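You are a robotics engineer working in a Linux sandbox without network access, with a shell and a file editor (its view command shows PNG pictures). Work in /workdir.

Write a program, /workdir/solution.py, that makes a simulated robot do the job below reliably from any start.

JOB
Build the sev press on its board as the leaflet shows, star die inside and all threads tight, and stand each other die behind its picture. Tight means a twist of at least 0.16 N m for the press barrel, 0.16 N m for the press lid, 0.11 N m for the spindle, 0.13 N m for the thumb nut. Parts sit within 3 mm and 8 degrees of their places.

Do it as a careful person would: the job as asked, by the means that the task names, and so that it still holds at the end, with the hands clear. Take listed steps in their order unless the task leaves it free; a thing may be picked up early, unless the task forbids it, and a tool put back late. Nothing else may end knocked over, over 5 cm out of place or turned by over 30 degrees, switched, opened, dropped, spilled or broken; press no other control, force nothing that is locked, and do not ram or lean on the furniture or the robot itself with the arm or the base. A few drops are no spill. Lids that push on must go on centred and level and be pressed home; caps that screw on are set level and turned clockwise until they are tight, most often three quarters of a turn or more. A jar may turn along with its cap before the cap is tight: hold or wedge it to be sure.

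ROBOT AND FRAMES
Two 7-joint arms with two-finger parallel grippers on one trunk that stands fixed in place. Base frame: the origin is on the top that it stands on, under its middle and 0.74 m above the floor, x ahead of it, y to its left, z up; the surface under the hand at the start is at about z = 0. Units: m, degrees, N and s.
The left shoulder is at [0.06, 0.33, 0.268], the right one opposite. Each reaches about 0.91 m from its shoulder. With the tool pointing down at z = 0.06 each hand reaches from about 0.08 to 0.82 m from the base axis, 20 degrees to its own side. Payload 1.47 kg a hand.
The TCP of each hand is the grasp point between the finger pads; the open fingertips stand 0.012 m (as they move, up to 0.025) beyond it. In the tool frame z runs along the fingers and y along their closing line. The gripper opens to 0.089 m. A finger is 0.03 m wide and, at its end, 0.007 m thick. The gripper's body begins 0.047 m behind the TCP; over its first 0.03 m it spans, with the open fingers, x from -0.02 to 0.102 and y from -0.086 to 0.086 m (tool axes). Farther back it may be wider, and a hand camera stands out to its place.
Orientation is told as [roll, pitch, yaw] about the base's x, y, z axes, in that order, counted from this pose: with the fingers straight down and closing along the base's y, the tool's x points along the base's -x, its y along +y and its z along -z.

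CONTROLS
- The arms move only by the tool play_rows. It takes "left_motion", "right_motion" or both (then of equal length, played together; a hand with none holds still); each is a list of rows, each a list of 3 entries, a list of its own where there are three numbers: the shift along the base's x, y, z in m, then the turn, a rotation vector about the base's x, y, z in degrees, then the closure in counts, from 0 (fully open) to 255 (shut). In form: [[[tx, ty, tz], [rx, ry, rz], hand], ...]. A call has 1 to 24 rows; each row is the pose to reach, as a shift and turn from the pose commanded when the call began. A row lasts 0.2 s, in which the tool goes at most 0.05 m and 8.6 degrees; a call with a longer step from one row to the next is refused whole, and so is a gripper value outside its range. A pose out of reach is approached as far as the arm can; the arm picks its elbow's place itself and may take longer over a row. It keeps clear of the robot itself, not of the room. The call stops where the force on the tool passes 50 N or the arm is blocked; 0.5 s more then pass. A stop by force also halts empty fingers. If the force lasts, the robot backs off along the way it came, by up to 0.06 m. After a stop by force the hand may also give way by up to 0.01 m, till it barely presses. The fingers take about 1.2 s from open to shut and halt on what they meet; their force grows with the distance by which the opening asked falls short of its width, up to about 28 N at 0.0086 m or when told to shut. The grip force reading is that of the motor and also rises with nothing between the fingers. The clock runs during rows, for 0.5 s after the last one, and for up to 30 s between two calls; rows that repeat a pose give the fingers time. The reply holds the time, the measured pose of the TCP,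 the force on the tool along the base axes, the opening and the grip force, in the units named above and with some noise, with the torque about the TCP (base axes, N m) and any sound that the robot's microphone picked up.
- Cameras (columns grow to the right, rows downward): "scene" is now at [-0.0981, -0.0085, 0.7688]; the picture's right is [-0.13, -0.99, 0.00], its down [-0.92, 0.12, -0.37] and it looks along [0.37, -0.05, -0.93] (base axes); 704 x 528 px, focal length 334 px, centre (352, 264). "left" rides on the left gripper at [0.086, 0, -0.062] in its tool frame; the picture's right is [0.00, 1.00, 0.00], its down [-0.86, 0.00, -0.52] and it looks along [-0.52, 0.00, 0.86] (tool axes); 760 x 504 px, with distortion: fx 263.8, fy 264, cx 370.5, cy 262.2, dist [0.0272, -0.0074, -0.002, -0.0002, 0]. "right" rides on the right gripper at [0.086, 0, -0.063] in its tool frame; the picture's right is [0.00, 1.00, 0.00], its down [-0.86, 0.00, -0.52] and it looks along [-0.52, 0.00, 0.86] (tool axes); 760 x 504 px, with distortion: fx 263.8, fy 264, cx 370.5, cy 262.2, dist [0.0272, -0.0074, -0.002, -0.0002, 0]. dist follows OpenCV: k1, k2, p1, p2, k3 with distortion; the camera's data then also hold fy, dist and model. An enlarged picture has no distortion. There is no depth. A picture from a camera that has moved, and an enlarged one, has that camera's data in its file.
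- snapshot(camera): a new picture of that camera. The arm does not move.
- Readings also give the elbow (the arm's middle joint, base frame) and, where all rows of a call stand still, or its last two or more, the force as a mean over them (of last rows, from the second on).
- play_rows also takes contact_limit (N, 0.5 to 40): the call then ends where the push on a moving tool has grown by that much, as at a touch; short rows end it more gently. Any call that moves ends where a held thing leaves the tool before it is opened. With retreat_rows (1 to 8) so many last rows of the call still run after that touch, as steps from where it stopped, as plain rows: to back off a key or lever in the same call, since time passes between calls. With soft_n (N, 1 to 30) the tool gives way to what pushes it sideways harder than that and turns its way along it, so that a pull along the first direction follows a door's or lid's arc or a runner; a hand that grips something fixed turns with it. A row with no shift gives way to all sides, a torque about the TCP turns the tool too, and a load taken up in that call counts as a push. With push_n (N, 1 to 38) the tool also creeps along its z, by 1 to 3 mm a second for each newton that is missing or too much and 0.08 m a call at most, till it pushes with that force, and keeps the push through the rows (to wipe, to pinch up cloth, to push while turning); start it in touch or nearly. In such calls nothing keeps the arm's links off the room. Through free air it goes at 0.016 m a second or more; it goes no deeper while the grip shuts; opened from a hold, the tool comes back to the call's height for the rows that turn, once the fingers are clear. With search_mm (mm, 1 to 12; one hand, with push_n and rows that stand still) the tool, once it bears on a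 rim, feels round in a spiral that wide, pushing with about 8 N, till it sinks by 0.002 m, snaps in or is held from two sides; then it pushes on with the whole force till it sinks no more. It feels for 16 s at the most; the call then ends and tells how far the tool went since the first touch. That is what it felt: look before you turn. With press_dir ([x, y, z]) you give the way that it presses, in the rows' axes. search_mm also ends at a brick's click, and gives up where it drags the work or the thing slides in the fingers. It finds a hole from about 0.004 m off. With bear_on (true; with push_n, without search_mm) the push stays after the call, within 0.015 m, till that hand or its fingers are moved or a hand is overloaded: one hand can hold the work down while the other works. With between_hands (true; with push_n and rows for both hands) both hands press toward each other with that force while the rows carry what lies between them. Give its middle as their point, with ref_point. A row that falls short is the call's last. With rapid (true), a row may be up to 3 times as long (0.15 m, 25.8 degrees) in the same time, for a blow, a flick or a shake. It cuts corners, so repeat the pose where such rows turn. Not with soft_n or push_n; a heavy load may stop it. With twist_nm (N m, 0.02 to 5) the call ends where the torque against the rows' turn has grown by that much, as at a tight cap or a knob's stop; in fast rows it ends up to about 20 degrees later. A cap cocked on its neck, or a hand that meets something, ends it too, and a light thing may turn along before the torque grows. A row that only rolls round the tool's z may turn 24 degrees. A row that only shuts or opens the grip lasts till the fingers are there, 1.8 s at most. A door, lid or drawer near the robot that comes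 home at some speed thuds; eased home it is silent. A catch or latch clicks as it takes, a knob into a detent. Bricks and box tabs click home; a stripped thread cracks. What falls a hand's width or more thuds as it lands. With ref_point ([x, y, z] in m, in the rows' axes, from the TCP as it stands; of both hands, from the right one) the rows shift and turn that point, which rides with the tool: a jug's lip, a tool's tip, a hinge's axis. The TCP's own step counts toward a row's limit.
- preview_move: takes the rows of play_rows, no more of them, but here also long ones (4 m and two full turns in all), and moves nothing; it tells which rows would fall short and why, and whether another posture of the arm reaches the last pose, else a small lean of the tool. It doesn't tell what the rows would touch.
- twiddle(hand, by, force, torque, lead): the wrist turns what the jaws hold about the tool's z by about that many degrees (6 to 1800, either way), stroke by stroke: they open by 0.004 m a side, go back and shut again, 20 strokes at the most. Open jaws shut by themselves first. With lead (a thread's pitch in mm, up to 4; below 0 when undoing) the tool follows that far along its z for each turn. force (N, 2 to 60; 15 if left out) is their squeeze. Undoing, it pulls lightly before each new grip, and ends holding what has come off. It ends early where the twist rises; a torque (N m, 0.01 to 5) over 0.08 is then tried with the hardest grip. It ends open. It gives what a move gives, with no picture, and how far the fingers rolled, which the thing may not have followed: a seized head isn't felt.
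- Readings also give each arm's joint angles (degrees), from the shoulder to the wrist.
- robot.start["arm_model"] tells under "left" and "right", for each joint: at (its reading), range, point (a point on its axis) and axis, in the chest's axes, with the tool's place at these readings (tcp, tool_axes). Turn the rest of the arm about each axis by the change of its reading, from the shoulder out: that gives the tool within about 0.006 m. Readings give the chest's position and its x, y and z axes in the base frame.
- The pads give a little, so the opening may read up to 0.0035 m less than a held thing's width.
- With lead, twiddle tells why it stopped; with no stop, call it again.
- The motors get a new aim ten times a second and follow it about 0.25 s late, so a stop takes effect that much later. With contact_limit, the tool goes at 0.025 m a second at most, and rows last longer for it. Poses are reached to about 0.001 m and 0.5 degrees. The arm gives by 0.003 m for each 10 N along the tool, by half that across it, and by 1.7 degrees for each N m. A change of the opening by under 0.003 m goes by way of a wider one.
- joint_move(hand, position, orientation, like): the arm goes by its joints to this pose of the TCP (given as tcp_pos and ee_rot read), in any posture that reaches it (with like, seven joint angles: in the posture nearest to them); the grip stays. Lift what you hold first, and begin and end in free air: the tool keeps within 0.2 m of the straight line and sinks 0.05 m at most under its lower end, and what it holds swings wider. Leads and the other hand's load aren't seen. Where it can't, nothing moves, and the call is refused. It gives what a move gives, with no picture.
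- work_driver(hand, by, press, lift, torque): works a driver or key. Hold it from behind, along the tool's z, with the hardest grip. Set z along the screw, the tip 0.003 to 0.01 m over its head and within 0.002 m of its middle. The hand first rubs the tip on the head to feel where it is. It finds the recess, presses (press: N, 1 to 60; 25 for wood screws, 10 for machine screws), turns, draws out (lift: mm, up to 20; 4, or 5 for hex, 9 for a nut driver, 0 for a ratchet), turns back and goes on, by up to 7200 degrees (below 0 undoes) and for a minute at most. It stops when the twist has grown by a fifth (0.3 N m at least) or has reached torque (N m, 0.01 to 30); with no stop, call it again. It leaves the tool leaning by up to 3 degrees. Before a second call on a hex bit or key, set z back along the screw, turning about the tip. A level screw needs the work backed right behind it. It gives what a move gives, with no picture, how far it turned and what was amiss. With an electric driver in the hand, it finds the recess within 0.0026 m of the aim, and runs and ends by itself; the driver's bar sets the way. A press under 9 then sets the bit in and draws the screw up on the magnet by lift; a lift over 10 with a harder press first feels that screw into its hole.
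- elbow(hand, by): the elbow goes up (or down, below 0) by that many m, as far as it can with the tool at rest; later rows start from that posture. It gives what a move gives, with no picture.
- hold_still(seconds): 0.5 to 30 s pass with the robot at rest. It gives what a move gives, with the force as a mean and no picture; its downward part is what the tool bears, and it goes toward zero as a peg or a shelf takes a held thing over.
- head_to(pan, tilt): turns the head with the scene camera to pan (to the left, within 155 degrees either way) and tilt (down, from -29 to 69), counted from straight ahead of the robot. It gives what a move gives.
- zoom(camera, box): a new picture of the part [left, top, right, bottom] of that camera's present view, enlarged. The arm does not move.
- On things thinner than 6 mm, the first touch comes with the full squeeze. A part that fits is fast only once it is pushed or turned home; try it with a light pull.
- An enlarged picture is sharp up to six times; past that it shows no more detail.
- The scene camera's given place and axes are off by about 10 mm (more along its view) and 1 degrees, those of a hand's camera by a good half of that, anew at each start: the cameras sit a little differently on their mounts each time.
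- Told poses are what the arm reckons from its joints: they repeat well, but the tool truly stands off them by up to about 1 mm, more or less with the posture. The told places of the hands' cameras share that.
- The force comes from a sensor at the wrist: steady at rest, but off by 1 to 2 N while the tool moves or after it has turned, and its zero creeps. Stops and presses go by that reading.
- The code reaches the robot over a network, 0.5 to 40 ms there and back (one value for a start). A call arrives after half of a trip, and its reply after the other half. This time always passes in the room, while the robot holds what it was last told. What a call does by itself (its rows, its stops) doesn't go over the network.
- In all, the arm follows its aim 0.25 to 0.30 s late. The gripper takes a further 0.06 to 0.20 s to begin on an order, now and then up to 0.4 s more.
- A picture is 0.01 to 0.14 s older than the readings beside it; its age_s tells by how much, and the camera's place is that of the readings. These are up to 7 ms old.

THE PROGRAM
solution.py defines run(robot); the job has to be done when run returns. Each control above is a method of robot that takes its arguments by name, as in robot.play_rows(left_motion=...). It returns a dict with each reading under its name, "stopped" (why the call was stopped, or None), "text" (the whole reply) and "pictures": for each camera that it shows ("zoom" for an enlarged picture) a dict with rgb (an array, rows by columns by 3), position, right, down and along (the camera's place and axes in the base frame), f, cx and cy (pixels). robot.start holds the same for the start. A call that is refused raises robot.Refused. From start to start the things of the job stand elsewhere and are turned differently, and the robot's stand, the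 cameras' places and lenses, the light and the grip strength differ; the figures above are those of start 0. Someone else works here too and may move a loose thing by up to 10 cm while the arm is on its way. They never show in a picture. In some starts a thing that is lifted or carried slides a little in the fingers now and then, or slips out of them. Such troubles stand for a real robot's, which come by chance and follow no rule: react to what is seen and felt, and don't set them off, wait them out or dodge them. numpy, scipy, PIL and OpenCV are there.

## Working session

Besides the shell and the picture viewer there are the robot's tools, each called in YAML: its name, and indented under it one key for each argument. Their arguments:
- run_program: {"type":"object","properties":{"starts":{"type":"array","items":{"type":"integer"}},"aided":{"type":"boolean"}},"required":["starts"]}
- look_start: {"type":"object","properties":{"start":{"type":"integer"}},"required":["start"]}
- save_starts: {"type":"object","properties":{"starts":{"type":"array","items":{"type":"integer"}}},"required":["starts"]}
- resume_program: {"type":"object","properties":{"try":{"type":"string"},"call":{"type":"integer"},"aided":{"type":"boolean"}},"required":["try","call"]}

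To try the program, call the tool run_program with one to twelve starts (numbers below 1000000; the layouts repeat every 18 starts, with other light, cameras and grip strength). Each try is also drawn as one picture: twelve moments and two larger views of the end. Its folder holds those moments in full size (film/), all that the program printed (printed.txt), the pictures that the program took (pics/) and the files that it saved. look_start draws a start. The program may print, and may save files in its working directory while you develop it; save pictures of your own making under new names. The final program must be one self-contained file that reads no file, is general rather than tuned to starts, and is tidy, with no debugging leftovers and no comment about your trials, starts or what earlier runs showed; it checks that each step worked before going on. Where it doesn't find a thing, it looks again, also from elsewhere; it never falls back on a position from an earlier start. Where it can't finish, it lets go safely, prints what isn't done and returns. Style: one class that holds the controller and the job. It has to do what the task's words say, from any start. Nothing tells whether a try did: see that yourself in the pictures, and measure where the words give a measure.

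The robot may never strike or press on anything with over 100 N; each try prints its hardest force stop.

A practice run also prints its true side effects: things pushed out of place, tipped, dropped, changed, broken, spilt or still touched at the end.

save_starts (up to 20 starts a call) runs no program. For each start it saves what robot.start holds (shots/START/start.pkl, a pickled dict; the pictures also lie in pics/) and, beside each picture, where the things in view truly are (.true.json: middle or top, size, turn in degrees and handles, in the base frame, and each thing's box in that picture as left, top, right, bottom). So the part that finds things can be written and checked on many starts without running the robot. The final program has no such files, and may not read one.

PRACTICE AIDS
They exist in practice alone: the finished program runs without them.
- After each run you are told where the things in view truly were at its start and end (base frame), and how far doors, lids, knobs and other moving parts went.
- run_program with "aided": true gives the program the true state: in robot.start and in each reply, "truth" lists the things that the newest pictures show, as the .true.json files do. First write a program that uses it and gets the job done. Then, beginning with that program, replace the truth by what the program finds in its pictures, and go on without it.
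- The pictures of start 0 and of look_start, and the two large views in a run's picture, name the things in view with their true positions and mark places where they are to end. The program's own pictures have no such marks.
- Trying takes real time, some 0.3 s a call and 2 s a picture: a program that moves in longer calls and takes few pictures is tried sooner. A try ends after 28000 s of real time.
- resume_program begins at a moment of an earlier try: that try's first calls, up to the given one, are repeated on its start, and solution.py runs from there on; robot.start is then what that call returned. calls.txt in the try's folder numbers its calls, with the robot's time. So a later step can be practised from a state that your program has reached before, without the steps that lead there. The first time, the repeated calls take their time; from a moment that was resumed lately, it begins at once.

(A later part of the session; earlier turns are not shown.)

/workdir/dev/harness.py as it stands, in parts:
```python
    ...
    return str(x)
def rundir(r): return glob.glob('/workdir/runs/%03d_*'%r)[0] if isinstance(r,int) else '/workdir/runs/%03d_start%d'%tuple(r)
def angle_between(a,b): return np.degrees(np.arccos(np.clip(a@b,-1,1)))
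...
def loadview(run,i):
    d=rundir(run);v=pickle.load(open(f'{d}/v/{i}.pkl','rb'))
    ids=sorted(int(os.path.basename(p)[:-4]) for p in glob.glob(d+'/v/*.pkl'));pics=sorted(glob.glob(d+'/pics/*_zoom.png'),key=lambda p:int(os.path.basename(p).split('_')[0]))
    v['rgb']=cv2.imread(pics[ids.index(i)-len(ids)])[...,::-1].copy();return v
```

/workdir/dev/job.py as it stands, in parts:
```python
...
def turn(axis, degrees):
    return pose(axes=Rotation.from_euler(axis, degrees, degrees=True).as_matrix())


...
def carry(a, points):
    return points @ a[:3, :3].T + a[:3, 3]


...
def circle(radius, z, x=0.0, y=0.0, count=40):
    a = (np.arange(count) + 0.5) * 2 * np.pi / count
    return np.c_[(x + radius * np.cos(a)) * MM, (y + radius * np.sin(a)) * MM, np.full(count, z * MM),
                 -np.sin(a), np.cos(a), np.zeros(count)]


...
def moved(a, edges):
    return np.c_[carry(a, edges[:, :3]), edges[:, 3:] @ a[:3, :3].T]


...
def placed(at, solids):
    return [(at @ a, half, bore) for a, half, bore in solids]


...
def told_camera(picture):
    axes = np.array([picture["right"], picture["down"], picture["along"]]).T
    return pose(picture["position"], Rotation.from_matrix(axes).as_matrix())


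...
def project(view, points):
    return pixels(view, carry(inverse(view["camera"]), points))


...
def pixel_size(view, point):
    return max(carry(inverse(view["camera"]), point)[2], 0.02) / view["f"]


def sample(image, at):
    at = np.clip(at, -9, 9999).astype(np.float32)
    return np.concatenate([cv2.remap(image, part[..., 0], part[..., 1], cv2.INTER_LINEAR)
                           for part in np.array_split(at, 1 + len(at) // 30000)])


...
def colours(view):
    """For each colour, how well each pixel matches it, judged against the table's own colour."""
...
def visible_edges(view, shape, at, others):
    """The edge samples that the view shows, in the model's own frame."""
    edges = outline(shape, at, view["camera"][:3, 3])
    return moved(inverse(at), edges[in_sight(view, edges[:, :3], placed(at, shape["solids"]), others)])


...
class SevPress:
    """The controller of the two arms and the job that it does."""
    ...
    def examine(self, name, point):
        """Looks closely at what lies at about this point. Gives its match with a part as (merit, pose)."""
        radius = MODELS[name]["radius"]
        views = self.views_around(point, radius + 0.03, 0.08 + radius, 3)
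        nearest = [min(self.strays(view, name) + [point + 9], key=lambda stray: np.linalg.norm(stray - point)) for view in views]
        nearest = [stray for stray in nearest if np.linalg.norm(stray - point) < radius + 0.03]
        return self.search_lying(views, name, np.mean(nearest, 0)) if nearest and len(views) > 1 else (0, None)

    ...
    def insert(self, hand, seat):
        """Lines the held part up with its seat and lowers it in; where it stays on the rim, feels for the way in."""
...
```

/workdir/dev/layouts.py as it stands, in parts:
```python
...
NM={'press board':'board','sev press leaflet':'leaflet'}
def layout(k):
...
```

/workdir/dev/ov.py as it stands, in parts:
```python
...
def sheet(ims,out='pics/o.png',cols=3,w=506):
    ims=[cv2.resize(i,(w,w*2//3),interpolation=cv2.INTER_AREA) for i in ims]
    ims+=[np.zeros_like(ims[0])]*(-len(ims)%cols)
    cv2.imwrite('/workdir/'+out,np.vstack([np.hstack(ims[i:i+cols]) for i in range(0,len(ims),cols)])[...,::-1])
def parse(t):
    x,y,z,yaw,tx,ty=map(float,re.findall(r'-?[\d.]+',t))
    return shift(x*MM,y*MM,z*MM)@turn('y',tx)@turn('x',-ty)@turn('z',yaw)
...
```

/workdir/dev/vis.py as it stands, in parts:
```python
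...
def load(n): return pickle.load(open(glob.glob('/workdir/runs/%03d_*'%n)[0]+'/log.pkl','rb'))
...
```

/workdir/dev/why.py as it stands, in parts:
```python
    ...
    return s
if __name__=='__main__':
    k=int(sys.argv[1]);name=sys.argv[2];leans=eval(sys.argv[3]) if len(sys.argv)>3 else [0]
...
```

```bash
cd /workdir; for s in 0 2 5; do echo == $s; grep -n -B7 -A3 "out of reach" runs/030_start$s/out.txt | grep -v preview | head -${N:-14} | cut -c1-330; done
```

```text
== 0
788-  #900 t1360.3 play_ l2  p[36.8, 183.6, 22.7] r[-0.2, 0.3, 95.7] F[0.06, -0.18, 0.36] Tz-0.01 w58.8/28.0 q[162, -8, -54, 165, 160, -21, -137]
789-  < seize [left (0.0 0.0 23.8 y-90.0 t-0.1,0.0)]
790-  = measure v901 press lid (37.2 183.9 -0.6 y6.0 t-0.0,0.1) -> [(37.4 184.2 -0.3 y6.0 t0.0,0.0) 0.85]
791-  #902 t1362.5 play_ l8  p[37.5, 183.7, 52.4] r[-0.2, 0.3, 95.8] F[0.05, -0.11, -1.18] Tz0.01 w58.8/27.2 q[155, -18, -43, 165, 155, -30, -129]
792-  > check_hold left
793-   = measure v903 press lid (37.6 184.2 29.4 y6.0 t0.0,0.0) -> [(37.7 184.1 29.5 y6.0 t0.1,0.1) 0.85]
794-    TRUTH press lid (37.9 184.3 29.4 y6.1 t0.1,0.0) {'centre': [0.037, 0.183, 0.044], 'yaw': 149.0, 'tilt': 0, 'foot_top_z': [0.03, 0.058]}
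795:  #904 t1363.8 play_ l5  p[36.5, 183.7, 66.7] r[-14.1, -11.3, 94.4] F[0.2, -0.2, -1.3] Tz0.03 w58.8/27.0 q[165, 6, -53, 151, 176, -41, -152] left hand out of reach, approached as far as the arm can: row 3 (row 3: the arm would meet the robot's body; short by 0.004 m and 5.0 degrees)
796-TROUBLE press lid LookupError('the left arm fell short')
797-CHECKPOINT 904 trouble real 1145
798-> let_go
== 2
411-  #329 t636.8 play_ r2  p[256.3, 253.6, 32.8] r[0.1, 0.1, -104.2] F[-0.06, -0.04, 0.37] Tz0.0 w24.8/27.9 q[46, 47, 33, 89, -30, 52, 13]
412-  < seize [right (0.0 0.0 32.4 y90.0 t0.0,-0.0)]
413-  = measure v330 thumb nut (255.9 252.7 0.4 y-14.3 t-0.0,0.0) -> [(255.7 253.1 0.4 y-14.3 t-0.0,-0.2) 0.9022]
414-  #331 t639.1 play_ r8  p[256.4, 253.2, 62.7] r[0.1, 0.1, -104.2] F[0.16, -0.04, -0.06] Tz-0.01 w24.8/28.4 q[45, 44, 34, 89, -29, 56, 12]
415-  > check_hold right
416-   = measure v332 thumb nut (256.2 252.6 30.7 y-14.2 t-0.0,-0.2) -> [(256.2 252.7 30.7 y-14.2 t-0.1,-0.6) 0.8804]
417-    TRUTH thumb nut (256.0 252.6 30.5 y-14.2 t0.0,-0.2) {'centre': [0.257, 0.253, 0.04], 'yaw': 160.0, 'tilt': 0, 'foot_top_z': [0.03, 0.05]}
418:  #333 t640.6 play_ r5  p[256.8, 253.3, 106.9] r[18.8, 16.5, -105.3] F[-0.4, -0.1, -0.7] Tz0.0 w24.8/28.1 q[55, 30, 24, 105, -50, 42, 39] right hand out of reach, approached as far as the arm can: row 4 (row 4: the arm would meet the other arm; short by 0.005 m and 3.0 degrees)
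419-TROUBLE thumb nut LookupError('the right arm fell short')
420-CHECKPOINT 333 trouble real 721
421-> let_go
422:  #334 t641.4 play_ r8 {'contact_limit': 6} p[256.5, 253.5, 106.5] r[18.8, 16.4, -105.2] F[0.1, 0.3, -0.6] Tz-0.01 w24.8/28.4 q[55, 30, 24, 105, -50, 42, 39] right hand out of reach, approached as far as the arm can: row 1 (row 1: the arm would meet the other arm; short by 0.005 m and 0.0 degrees)
423-> let_go
424:  #335 t642.1 play_ r8 {'contact_limit': 6} p[256.5, 253.4, 106.5] r[18.8, 16.4, -105.2] F[0.0, 0.0, -0.4] Tz0.0 w24.8/27.6 q[55, 30, 24, 105, -50, 42, 39] right hand out of reach, approached as far as the arm can: row 1 (row 1: the arm would meet the other arm; short by 0.005 m and 0.0 degrees)
== 5
174-  #135 t251.1 play_ r2  p[97.0, 16.8, 85.2] r[0.4, 0.0, -127.4] F[-0.01, 0.04, 0.06] Tz0.01 w51.2/27.4 q[3, -52, 82, 147, 60, 62, -13]
175-  < seize [right (0.0 0.0 84.3 y60.0 t-0.3,-0.1)]
176-  = measure v136 press barrel (97.2 17.3 0.3 y-7.8 t-0.3,-0.2) -> [(97.1 17.2 0.4 y-7.7 t-0.2,-0.3) 0.8531]
177-  #137 t253.4 play_ r8  p[97.0, 16.6, 114.8] r[0.4, 0.0, -127.4] F[-0.04, -0.06, -2.27] Tz-0.01 w51.2/27.5 q[5, -53, 75, 146, 56, 67, -11]
178-  > check_hold right
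179-   = measure v138 press barrel (97.2 17.2 30.0 y-7.7 t-0.1,-0.3) -> [(97.2 17.3 30.0 y-7.7 t-0.1,-0.3) 0.9014]
180-    TRUTH press barrel (97.1 17.2 30.1 y-7.6 t-0.2,-0.3) {'centre': [0.097, 0.016, 0.077], 'yaw': -48.0, 'tilt': 0, 'foot_top_z': [0.03, 0.125]}
181:  #139 t255.8 play_ r4  p[97.3, 16.8, 143.0] r[19.6, 14.9, -127.7] F[-0.4, -0.6, -2.3] Tz0.04 w51.2/28.1 q[35, -28, 62, 149, 0, 48, 43] right hand out of reach, approached as far as the arm can: row 4 (row 4: the arm would meet the robot's body; short by 0.004 m and 3.0 degrees)
182-TROUBLE press barrel LookupError('the right arm fell short')
183-CHECKPOINT 139 trouble real 304
184-> let_go
--
314-  #290 t509.5 joint r  p[335.6, -439.5, 349.7] r[0.0, 0.0, 150.0] F[0.2, 0.2, -0.2] Tz0.01 w70.0/0.0 q[62, -21, -64, 104, 161, -86, -148]
315-  #292 t513.0 play_ r15  p[219.7, -394.8, 130.2] r[0.1, 0.0, 149.9] F[0.37, 0.15, -0.47] Tz0.01 w70.0/0.1 q[43, -35, -45, 157, 150, -53, -127]
```

View /workdir/runs/030_start9/film.png

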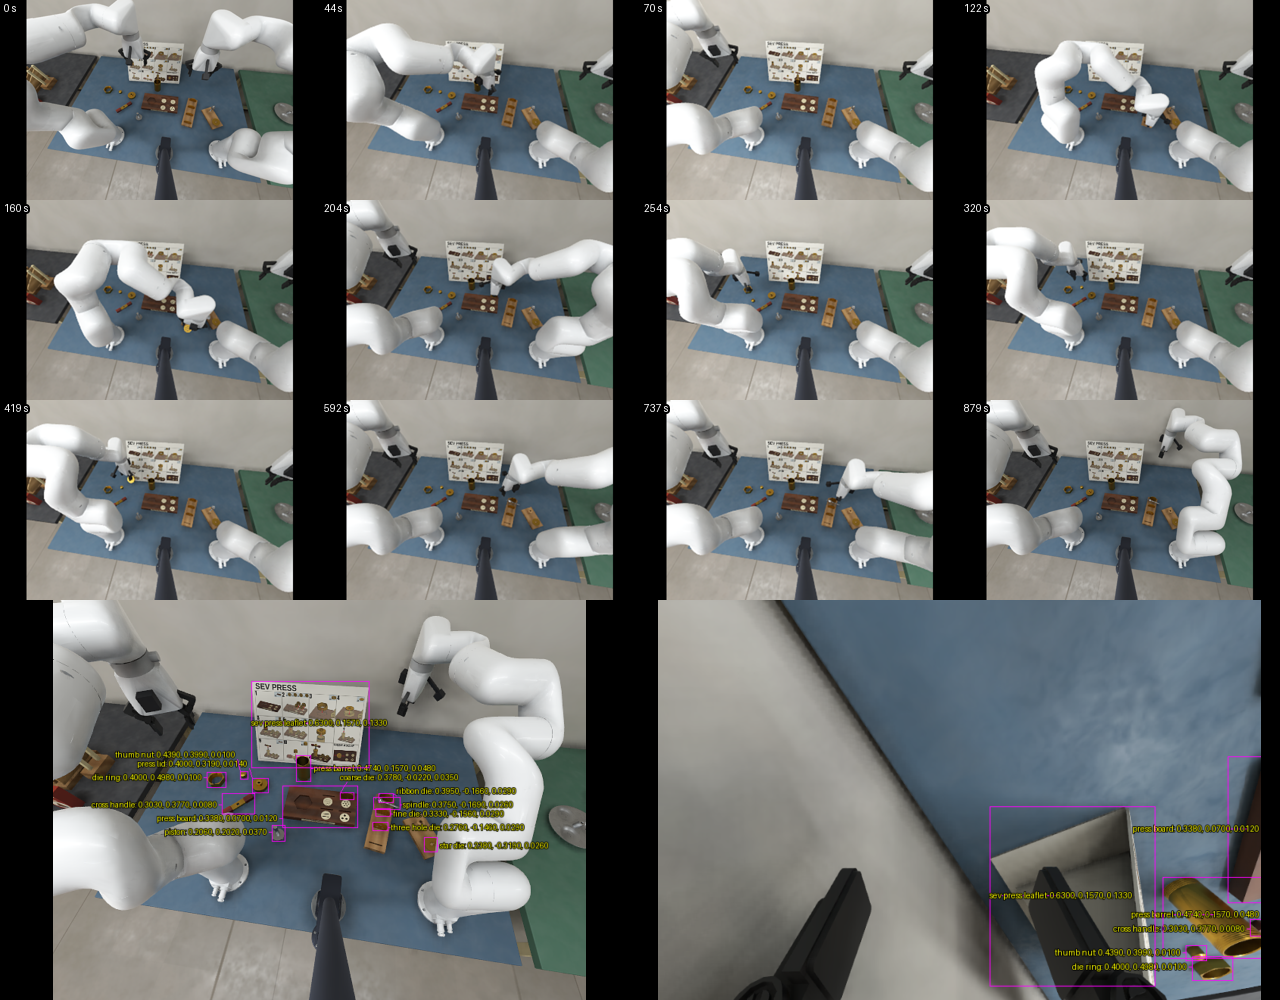

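```bash
cd /workdir; for s in 9 0; do echo == $s; grep -n -B4 "passed its limit" runs/030_start$s/out.txt | grep -v preview | head -5 | cut -c1-200; done; echo; grep -n "out of reach" runs/030_start5/out.txt | grep -v preview | sed -n 2,4p | cut -c1-330; grep -n "leaflet (" runs/030_start9/out.txt | tail -1| cut -c1-200;  grep -n "leaflet (" runs/030_start0/out.txt | tail -1| cut -c1-200; cat > /tmp/w.py <<'E'
import sys;sys.path.insert(0,'/workdir/dev')
from ov import *
from layouts import *
ims=[];names={}
for k in range(18):
    ims.append(cv2.imread(f'/workdir/shots/{k}/pics/000_scene.png')[...,::-1][:400].copy())
    for f in glob.glob(f'/workdir/shots/{k}/pics/*.true.json'):
        j=json.load(open(f));j=j if isinstance(j,list) else j.get('things',j.get('truth'))
        for t in j:
            if NM.get(t['name'],t['name']) not in MODELS: names.setdefault(k,{})[t['name']]=(t['centre'],t['size'])
for k,v in names.items(): print(k,v)
sheet(ims[:12],cols=4,w=440)
E
python /tmp/w.py | cut -c1-300
```

```text
== 9
509-  #479 t846.6 joint r  p[339.9, -460.1, 350.3] r[0.0, -0.1, 154.9] F[0.3, 0.2, 0.5] Tz0.0 w69.6/0.0 q[-24, -33, 0, 126, 0, 86, 0]
510-  #481 t851.8 play_ r23  p[242.0, -321.1, 129.3] r[0.2, 0.1, -120.0] F[0.33, 0.07, -0.02] Tz0.02 w69.6/0.1 q[5, -64, -2, 178, -2, 66, -56]
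511-  < examine [0.06679 (244.3 -391.0 54.8 y-67.7 t-25.1,47.0)]
512-  > examine spindle [ 0.7952 -0.1315  0.015 ]
513:  #484 t875.8 play_ r24  p[727.5, -209.5, 129.7] r[-2.1, -0.4, 63.3] F[-0.5, -0.2, -0.2] Tz0.02 w69.6/0.1 q[8, 46, 4, 66, -4, 66, 129] stops so far: 1, the hardest at 55 N stopped in row 24 (right
== 0
963-  #1066 t1654.0 joint l  p[340.0, 460.3, 350.4] r[0.1, 0.0, -154.9] F[0.4, -0.3, 0.1] Tz0.0 w69.9/0.1 q[-24, -33, -1, 127, 0, 86, 1]
964-  #1068 t1658.9 play_ l22  p[443.5, 51.7, 129.1] r[0.0, -0.2, -90.1] F[0.88, -0.2, -0.49] Tz0.01 w69.5/0.1 q[-24, 17, 62, 124, -19, 50, 140]
965- < examine [0.1458 (441.9 52.2 18.3 y83.4 t-1.5,-85.1)]
966- > examine spindle [0.7005 0.2811 0.015 ]
967:  #1071 t1676.1 play_ l23  p[606.1, 186.1, 249.9] r[-0.1, 0.2, -143.4] F[-2.6, 0.4, 0.6] Tz0.17 w69.5/0.1 q[-34, 31, 63, 90, -28, 77, 70] stops so far: 1, the hardest at 50 N stopped in row 13 (le

321:  #301 t518.5 play_ r9  p[192.8, -402.0, 179.7] r[0.0, 0.1, 60.0] F[-0.1, 0.4, 0.0] Tz-0.02 w70.0/0.1 q[9, -35, -23, 154, 165, -59, -63] right hand out of reach, approached as far as the arm can: row 2 (row 2: the arm would meet the robot's body; short by 0.021 m and 0.0 degrees)
333:  #308 t522.2 play_ r8  p[192.3, -402.5, 181.1] r[0.1, 0.0, 59.9] F[-0.1, 0.3, 0.0] Tz-0.03 w82.0/0.1 q[46, -52, -40, 157, 147, -71, -30] right hand out of reach, approached as far as the arm can: row 1 (row 1: the arm would meet the robot's body; short by 0.019 m and 0.0 degrees) stops so far: 1
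338:  #310 t524.3 play_ r5  p[193.0, -403.1, 179.8] r[-0.1, 0.0, 59.9] F[4.1, -2.2, -4.8] Tz-0.04 w87.6/0.0 q[46, -52, -40, 157, 147, -71, -30] right hand out of reach, approached as far as the arm can: row 1 (row 1: the arm would meet the robot's body; short by 0.02 m and 0.0 degrees) stops so far: 1
49: = measure v38 leaflet (600.7 163.2 0.0 y-86.0 t0.1,0.2) -> [(630.8 155.9 0.2 y-87.0 t0.1,0.2) 0.675]
50: = measure v41 leaflet (530.2 -150.2 0.0 y-93.0 t0.2,-0.3) -> [(539.8 -151.0 0.1 y-92.7 t0.2,-0.3) 0.7083]
```

View /workdir/pics/o.png

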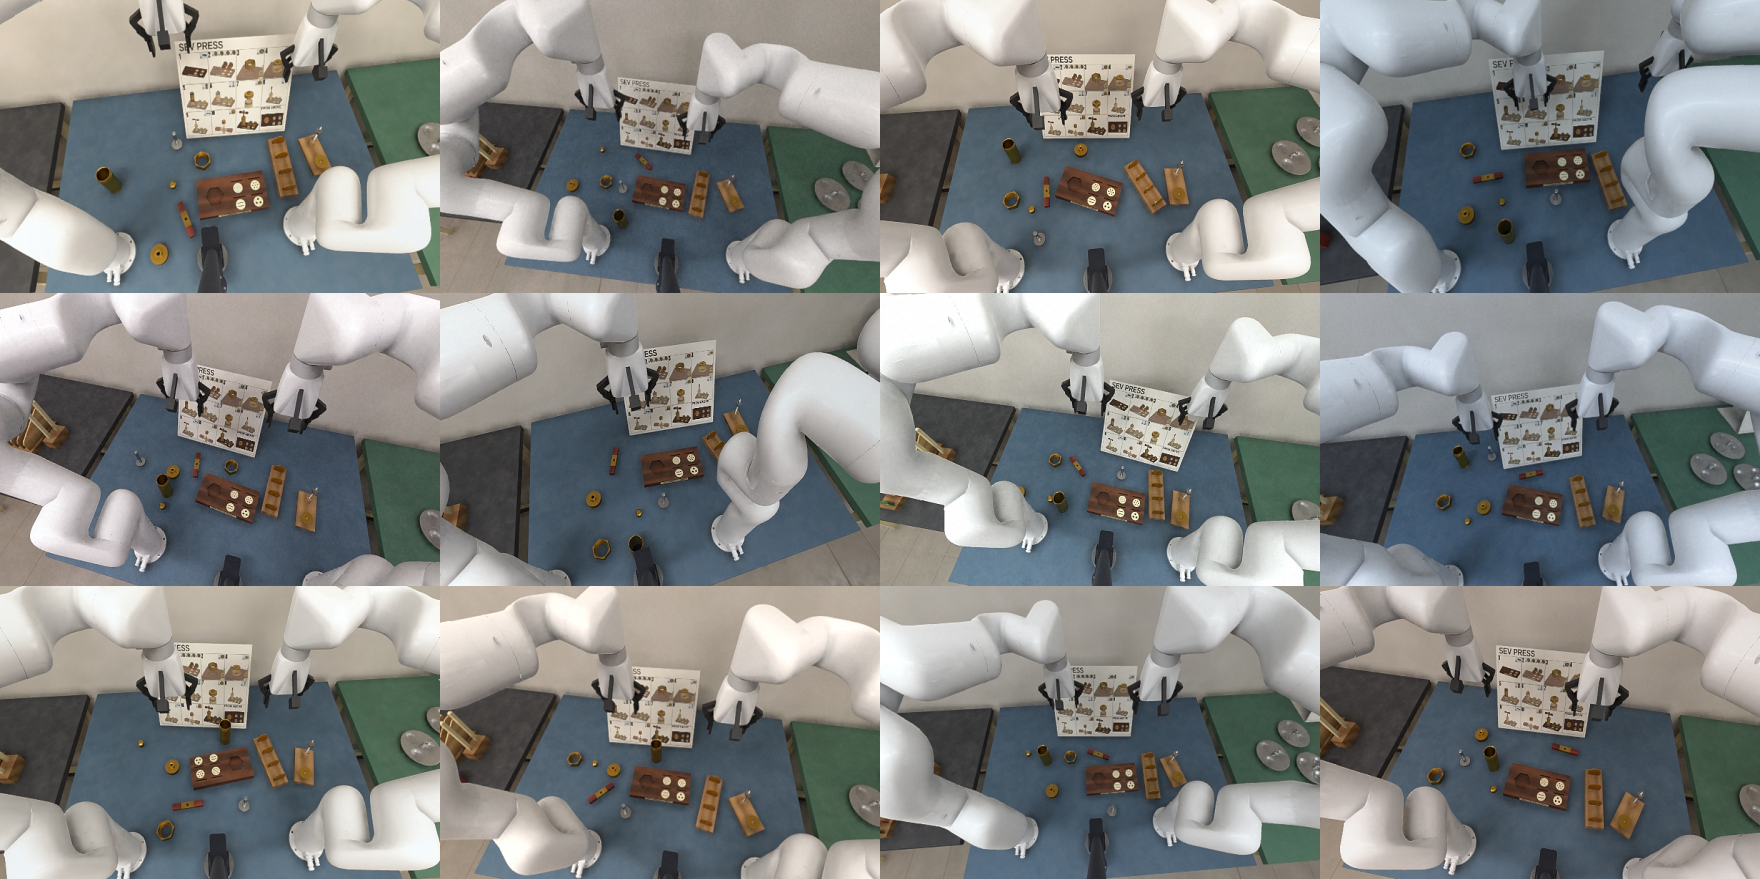

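```bash
cd /workdir; cat > /tmp/w.py <<'E'
import sys;sys.path.insert(0,'/workdir/dev')
from ov import *
from layouts import *
ims=[]
for k in range(18):
    st=pickle.load(open(f'/workdir/shots/{k}/start.pkl','rb'));p=st['pictures']['scene']
    v=dict(rgb=p['rgb'],f=p['f'],centre=np.array([p['cx'],p['cy']])-.5,camera=told_camera(p))
    xs,ys=np.arange(1.0,-0.3,-0.005),np.arange(1,-1,-0.005)
    G=np.array([[(x,y,0) for y in ys] for x in xs]);at=project(v,G)
    im=sample(v['rgb'],at);m=(sample(colours(v)['table'],at)>0.5).astype(np.uint8)
    m=cv2.morphologyEx(m,cv2.MORPH_OPEN,np.ones((7,7)))
    n,lab,stats,_=cv2.connectedComponentsWithStats(m);big=lab==1+stats[1:,4].argmax()
    P=G[big];lo,hi=np.percentile(P,[0.2,99.8],axis=0);lf=layout(k).get('leaflet')
    print(k,lo[:2].round(2),hi[:2].round(2),'w%.2f'%(hi-lo)[1],'leaflet gap %.3f'%(hi[0]-lf[0,3]) if lf is not None else '')
    im[big]=im[big]//2+[0,0,127];ims.append(im)
sheet(ims,cols=6,w=300)
E
python /tmp/w.py
```

```text
0 [-0.18 -0.69] [0.69 0.58] w1.27 leaflet gap 0.166
1 [-0.06 -0.54] [0.76 0.68] w1.22 leaflet gap 0.124
2 [-0.08 -0.64] [0.76 0.59] w1.24 leaflet gap 0.107
3 [-0.07 -0.77] [0.79 0.49] w1.26 leaflet gap 0.239
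4 [-0.09 -0.55] [0.8  0.73] w1.29 leaflet gap 0.161
5 [-0.23 -0.84] [0.77 0.41] w1.26 leaflet gap 0.124
6 [-0.18 -0.63] [0.68 0.64] w1.27 leaflet gap 0.139
7 [-0.09 -0.64] [0.77 0.63] w1.27 leaflet gap 0.152
8 [-0.08 -0.65] [0.78 0.61] w1.26 leaflet gap 0.132
9 [-0.09 -0.53] [0.74 0.7 ] w1.23 leaflet gap 0.112
10 [-0.11 -0.68] [0.74 0.57] w1.25 leaflet gap 0.141
11 [-0.07 -0.53] [0.79 0.72] w1.26 leaflet gap 0.135
12 [-0.07 -0.63] [0.8  0.65] w1.29 leaflet gap 0.147
13 [-0.07 -0.69] [0.78 0.56] w1.25 leaflet gap 0.168
14 [-0.09 -0.63] [0.74 0.6 ] w1.23 leaflet gap 0.093
15 [-0.08 -0.53] [0.76 0.71] w1.24 leaflet gap 0.107
16 [-0.09 -0.77] [0.8  0.53] w1.30 leaflet gap 0.188
17 [-0.18 -0.58] [0.7  0.69] w1.27 leaflet gap 0.129
```

View /workdir/pics/o.png

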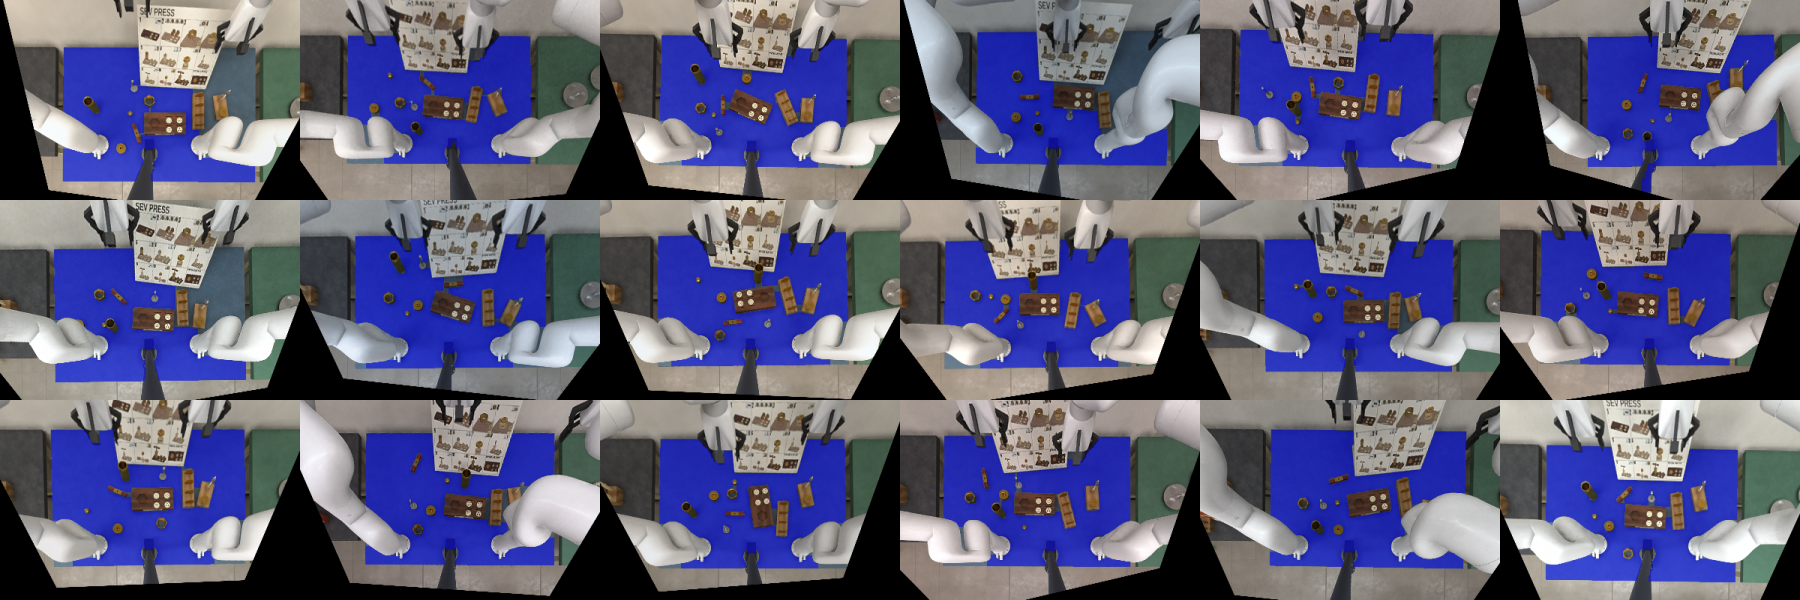

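```bash
cd /workdir; for s in 0 5 9; do echo == $s; awk '/dropped spindle/{f=1} f' runs/030_start$s/out.txt | grep "examine\|> hunt\|set_down\|settle" | sed 's/^ *//; s/spindle//' | tr '\n' ' ' | cut -c1-1100; echo; done; grep -n "FOUND\|< examine" runs/030_start0/out.txt | sed -n 3,8p | cut -c1-120; ls runs/030_start0/v | sort -n | tr '\n' ' ' | sed 's/.pkl//g' | cut -c100-300
```

```text
== 0
> hunt  > examine  [ 0.3225 -0.4335  0.015 ] < examine [0.3757 (337.7 -514.0 2.8 y83.8 t2.8,49.6)] > examine  [ 0.3308 -0.4736  0.015 ] < examine [0.4638 (336.5 -513.1 0.9 y91.6 t3.4,48.8)] > set_down left > hunt  > examine  [0.5224 0.1622 0.015 ] < examine [0.4264 (536.8 115.8 4.4 y97.7 t-19.3,69.9)] > examine  [0.4433 0.0323 0.015 ] < examine [0.1458 (441.9 52.2 18.3 y83.4 t-1.5,-85.1)] > examine  [0.7005 0.2811 0.015 ] best = max(best, self.examine(name, point), key=lambda match: match[0]) File "/workdir/dev/job.py", line 1163, in examine 

== 5
> hunt  > examine  [ 0.4078 -0.417   0.015 ] < examine [0 None] > examine  [ 0.5462 -0.3843  0.015 ] < examine [0.1201 (541.6 -425.2 5.5 y41.5 t6.9,82.1)] > examine  [ 0.5127 -0.5701  0.0121] < examine [0 None] > examine  [ 0.5435 -0.2528  0.015 ] < examine [0.1168 (546.0 -336.9 2.8 y99.3 t7.5,80.3)] > examine  [ 0.2034 -0.3839  0.015 ] > hunt  

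== 9
> hunt  > examine  [ 0.3608 -0.1758  0.015 ] < examine [0.2425 (350.7 -215.6 24.3 y94.1 t16.7,72.8)] > examine  [ 0.3699 -0.1236  0.015 ] < examine [0.4108 (352.7 -215.5 21.4 y79.6 t15.1,73.5)] > examine  [ 0.177  -0.5325  0.015 ] < examine [0.04623 (200.4 -549.8 17.3 y2.4 t-83.1,-5.5)] > examine  [ 0.3073 -0.282   0.0121] < examine [0 None] > examine  [ 0.1982 -0.3989  0.015 ] < examine [0.07709 (243.8 -389.8 55.8 y-58.1 t-24.9,46.6)] > examine  [ 0.0497 -0.5102  0.015 ] < examine [0.06311 (42.1 -542.0 2.3 y173.6 t-46.9,4.8)] > hunt  > examine  [ 0.3757 -0.1376  0.015 ] < examine [0.1785 (363.1 -217.0 20.2 y82.1 t14.7,73.8)] > examine  [ 0.3073 -0.282   0.0121] < examine [0 None] > examine  [ 0.3672 -0.1875  0.015 ] < examine [0.2092 (362.7 -216.9 21.6 y94.4 t14.6,74.2)] > examine  [ 0.1982 -0.399   0.015 ] < examine [0.06679 (244.3 -391.0 54.8 y-67.7 t-25.1,47.0)] > examine  [ 0.7952 -0.1315  0.015 ] best = max(best, self.examine(name, point), key=lambda match: match[0]) File "/workdir/dev/job.py", line 1163, in examine 

234:  < examine [0.2901 (234.8 47.4 4.0 y115.2 t-7.6,17.6)]
243:  < examine [0.1273 (456.5 -91.9 12.0 y-160.2 t-67.2,-7.3)]
244:FOUND thumb nut err [-0.5  1.3  1.3] tilt 19 true 87 z12 
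263:  < examine [0.2914 (235.1 47.0 3.9 y118.6 t-8.2,18.2)]
278:  < examine [0.06921 (340.5 -10.3 12.4 y-167.7 t67.4,-22.4)]
287:  < examine [0.1181 (422.1 4.4 11.9 y-0.4 t67.5,-2.3)]
24 129 130 138 140 144 146 159 166 169 173 177 178 179 180 184 187 191 195 201 204 207 211 217 220 232 235 242 246 250 251 252 253 257 260 264 268 274 277 280 284 290 293 305 308 315 319 323 324 325 32
```

```bash
cd /workdir; cat > dev/exset.py <<'E'
import sys,re;sys.path.insert(0,'/workdir/dev')
from ov import *
from why import R
def cases(runs=(30,)):
    out=[]
    for d in sorted(p for r in runs for p in glob.glob('/workdir/runs/%03d_*'%r)):
        run=(int(d.split('/')[-1][:3]),int(d.split('start')[-1]));ids=sorted(int(os.path.basename(p)[:-4]) for p in glob.glob(d+'/v/*.pkl'));last=0
        for l in open(d+'/out.txt'):
            m=re.match(r' *#(\d+)',l)
            if m: last=int(m[1])
            m=re.match(r' *> examine ([a-z ]+) \[(.*)\]',l)
            if m: name,pt,first=m[1],np.array(m[2].split(),float),last+1
            m=re.match(r' *< examine \[(\S+) (.*)\]',l)
            if m:
                vs=[i for i in ids if first<i<=last+1][-3:]
                if len(vs)<2: continue
                t=pickle.load(open(f'{d}/v/{vs[-1]}.pkl','rb'))['truth'][name];c=np.array(t['centre']);here=np.linalg.norm((c-pt)[:2])<MODELS[name]['radius']+0.02
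                if any(o['run']==run and o['name']==name and np.linalg.norm(o['point']-pt)<0.012 and np.linalg.norm(o['centre']-c)<0.001 for o in out): continue
                out.append(dict(run=run,name=name,point=pt,ids=vs,centre=c,tilt=t['tilt'],yaw=t['yaw'],here=here,merit=float(m[1]),at=None if m[2]=='None' else parse(m[2]),tag='%d/%d %s %d'%(*run,name,vs[0])))
    return out
def crop(v,c,r,items=()):
    p=project(v,c);h=r/pixel_size(v,c);k=130/h
    im=cv2.warpAffine((255*(v['rgb']/255.)**0.75).astype(np.uint8),np.array([[1,0,-p[0]+1.5*h],[0,1,-p[1]+h]])*k,(390,260),flags=cv2.INTER_CUBIC)
    for name,at in items:
        e=moved(at,visible_edges(v,MODELS[name],at,[]))
        for q in (project(v,e[:,:3])-p)*k+[195,130]: cv2.circle(im,(int(q[0]),int(q[1])),1,(255,0,255),-1)
    return im
if __name__=='__main__':
    ims=[]
    for c in cases(eval(sys.argv[1])):
        if any(a in c['tag'] for a in sys.argv[2:]):
            for i in c['ids']:
                im=crop(loadview(c['run'],i),c['centre'] if c['here'] else c['point'],MODELS[c['name']]['radius']+0.006);cv2.putText(im,c['tag'],(3,15),0,0.5,(255,255,0),1);ims.append(im)
        elif len(sys.argv)==2: print(c['tag'],c['here'],c['merit'],c['tilt'],end='; ')
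    if ims: sheet(ims,cols=3,w=390)
E
cd dev; python exset.py "(30,)"
```

```text
30/0 fine die 90 True 0.7152 90; 30/0 thumb nut 166 True 0.2901 87; 30/0 thumb nut 184 False 0.1273 87; 30/0 thumb nut 217 False 0.06921 87; 30/0 thumb nut 235 False 0.1181 87; 30/0 press lid 919 True 0.7059 0; 30/0 press lid 950 True 0.7117 0; 30/0 spindle 987 True 0.3757 49; 30/0 spindle 997 True 0.4638 49; 30/0 spindle 1047 True 0.4264 85; 30/0 spindle 1057 False 0.1458 85; 30/1 star die 73 True 0.8017 16; 30/1 star die 107 True 0.819 0; 30/1 star die 134 True 0.7831 0; 30/1 die ring 174 True 0.7235 0; 30/1 die ring 201 True 0.7092 0; 30/1 die ring 232 True 0.7111 0; 30/1 piston 271 True 0.6359 0; 30/1 piston 303 True 0.6041 0; 30/1 coarse die 344 True 0.7216 90; 30/16 star die 74 True 0.6926 0; 30/16 star die 108 True 0.7961 0; 30/16 die ring 143 True 0.7314 180; 30/16 die ring 191 True 0.7258 0; 30/16 piston 226 True 0.2941 103; 30/16 piston 243 False 0.0 103; 30/16 piston 261 False 0.1307 103; 30/16 piston 319 False 0.06497 103; 30/16 piston 358 True 0.2977 103; 30/16 piston 400 True 0.6823 0; 30/16 piston 432 True 0.7218 0; 30/16 fine die 465 True 0.6911 90; 30/2 cross handle 87 True 0.7782 90; 30/2 cross handle 135 True 0.8165 90; 30/2 cross handle 157 True 0.7923 90; 30/2 press barrel 192 True 0.8448 0; 30/2 press barrel 223 True 0.8118 0; 30/2 spindle 258 True 0.2531 96; 30/2 spindle 268 False 0.0627 96; 30/2 spindle 279 True 0.3168 96; 30/2 spindle 298 False 0.0 96; 30/2 spindle 310 False 0.0 96; 30/5 cross handle 84 True 0.7981 0; 30/5 cross handle 116 True 0.8876 0; 30/5 press barrel 158 False 0.0 0; 30/5 press barrel 175 True 0.8692 0; 30/5 press barrel 206 True 0.829 0; 30/5 spindle 241 False 0.0 85; 30/5 spindle 251 False 0.1201 85; 30/5 spindle 263 False 0.0 85; 30/5 spindle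 280 False 0.1168 85; 30/9 coarse die 80 True 0.7653 116; 30/9 thumb nut 149 False 0.03544 0; 30/9 thumb nut 161 True 0.6935 0; 30/9 thumb nut 194 True 0.6902 0; 30/9 press lid 227 False 0.2441 43; 30/9 press lid 237 True 0.6749 43; 30/9 press lid 264 True 0.6847 0; 30/9 press lid 295 True 0.6998 0; 30/9 spindle 330 True 0.2425 83; 30/9 spindle 342 True 0.4108 83; 30/9 spindle 359 False 0.04623 83; 30/9 spindle 371 False 0.0 83; 30/9 spindle 390 False 0.07709 83; 30/9 spindle 402 False 0.06311 83; 30/9 spindle 423 True 0.1785 83; 30/9 spindle 441 False 0.0 83; 30/9 spindle 458 True 0.2092 83; 30/9 spindle 473 False 0.06679 83; 
```

```bash
cd /workdir/dev; python exset.py "(30,)" "nut 166" "piston 226" "spindle 1047" "2 spindle 279" "spindle 342"
```

```text
(no output)
```

View /workdir/pics/o.png

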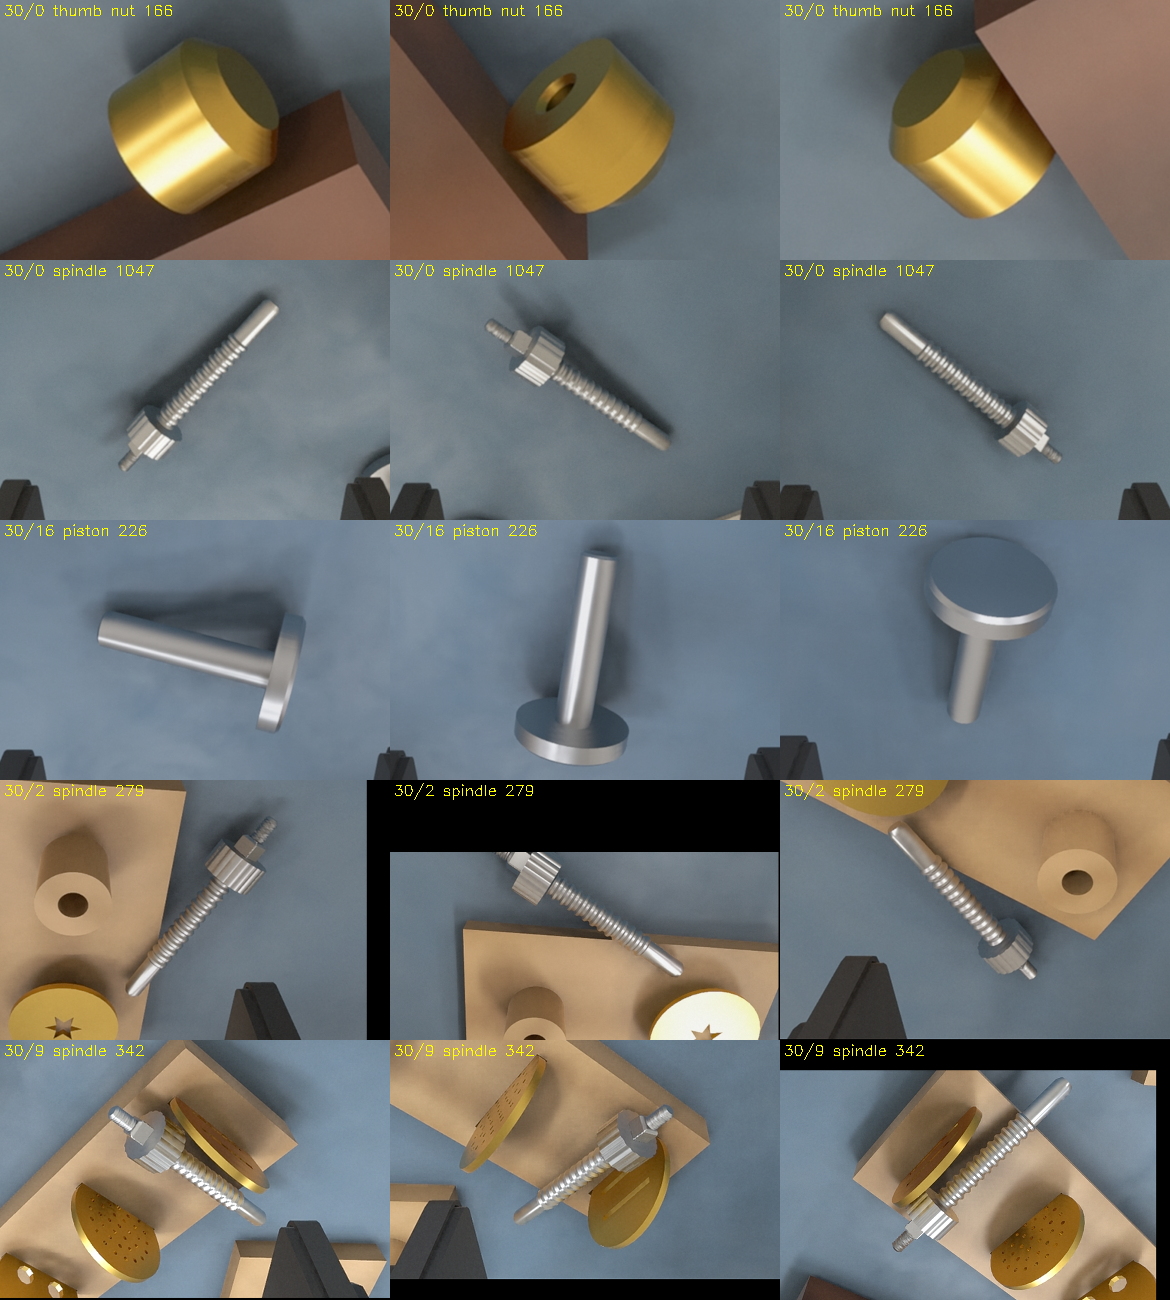

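```bash
cd /workdir/dev; cat > extest.py <<'E'
import sys;sys.path.insert(0,'/workdir/dev')
from exset import *
import multiprocessing as mp
def state(c):
    s=SevPress(R(0));vs=[loadview(c['run'],i) for i in c['ids']];s.things=dict(vs[0]['things']);s.things.pop(c['name'],None)
    s.body=COLUMNS+placed(turn('z',pickle.load(open(f"/workdir/shots/{c['run'][1]%18}/start.pkl",'rb'))['head pan, tilt'][0]),MAST);s.table=np.array([[-.15,-.85],[.8,.75]]);return s,vs
def one(c):
    cv2.setNumThreads(1);s,vs=state(c);t0=time.time();s.views_around=lambda *a:vs
    merit,at=s.examine(c['name'],c['point']);txt='%-26s %s tilt%3.0f merit %.2f'%(c['tag'],'here' if c['here'] else 'away',c['tilt'],merit);ok=False
    if at is not None:
        e=(carry(at,MODELS[c['name']]['middle'])-c['centre'])*1000;t=angle_between(at[:3,2],UP);tt=abs(90-c['tilt']) if c['name'] in SPARE_DIES else c['tilt']
        if MODELS[c['name']]['tilts']==90: t,tt=min(t,180-t),min(tt,180-tt)
        ok=np.linalg.norm(e)<3 and abs(t-tt)<3;txt+=' err %.1f dtilt %.0f %.0fs'%(np.linalg.norm(e),t-tt,time.time()-t0)
    return txt,at,merit,ok
if __name__=='__main__':
    cs=[c for c in cases(eval(sys.argv[1])) if len(sys.argv)<4 or any(a in c['tag'] for a in sys.argv[3:])]
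    with mp.Pool(2) as p: rs=p.map(one,cs,1)
    ims=[]
    for c,r in zip(cs,rs):
        if sys.argv[2]!='bad' or (c['here'] and not r[3]) or (r[3] and r[2]<.45) or (not r[3] and r[2]>.2): print(r[0],'' if r[3] else 'BAD')
        if sys.argv[2]=='show':
            for i in c['ids']: ims.append(crop(loadview(c['run'],i),c['centre'] if c['here'] else c['point'],MODELS[c['name']]['radius']+0.006,[(c['name'],r[1])] if r[1] is not None else []))
    if ims: sheet(ims,cols=3,w=390)
    print('good',sorted(round(float(r[2]),2) for r in rs if r[3])[:12],sum(r[3] for r in rs),'of',sum(c['here'] for c in cs),'wrong',sorted(round(float(r[2]),2) for r in rs if not r[3])[-6:])
E
export OMP_NUM_THREADS=1 OPENBLAS_NUM_THREADS=1; python extest.py "(30,)" show "nut 166" "piston 226" "spindle 1047" "spindle 342"
```

```text
30/0 thumb nut 166         here tilt 87 merit 0.29 err 1.9 dtilt -68 3s BAD
30/0 spindle 1047          here tilt 85 merit 0.43 err 0.6 dtilt -1 13s 
30/16 piston 226           here tilt103 merit 0.29 err 0.9 dtilt 3 8s BAD
30/9 spindle 342           here tilt 83 merit 0.41 err 1.1 dtilt 0 14s 
good [0.41, 0.43] 2 of 4 wrong [0.29, 0.29]
```

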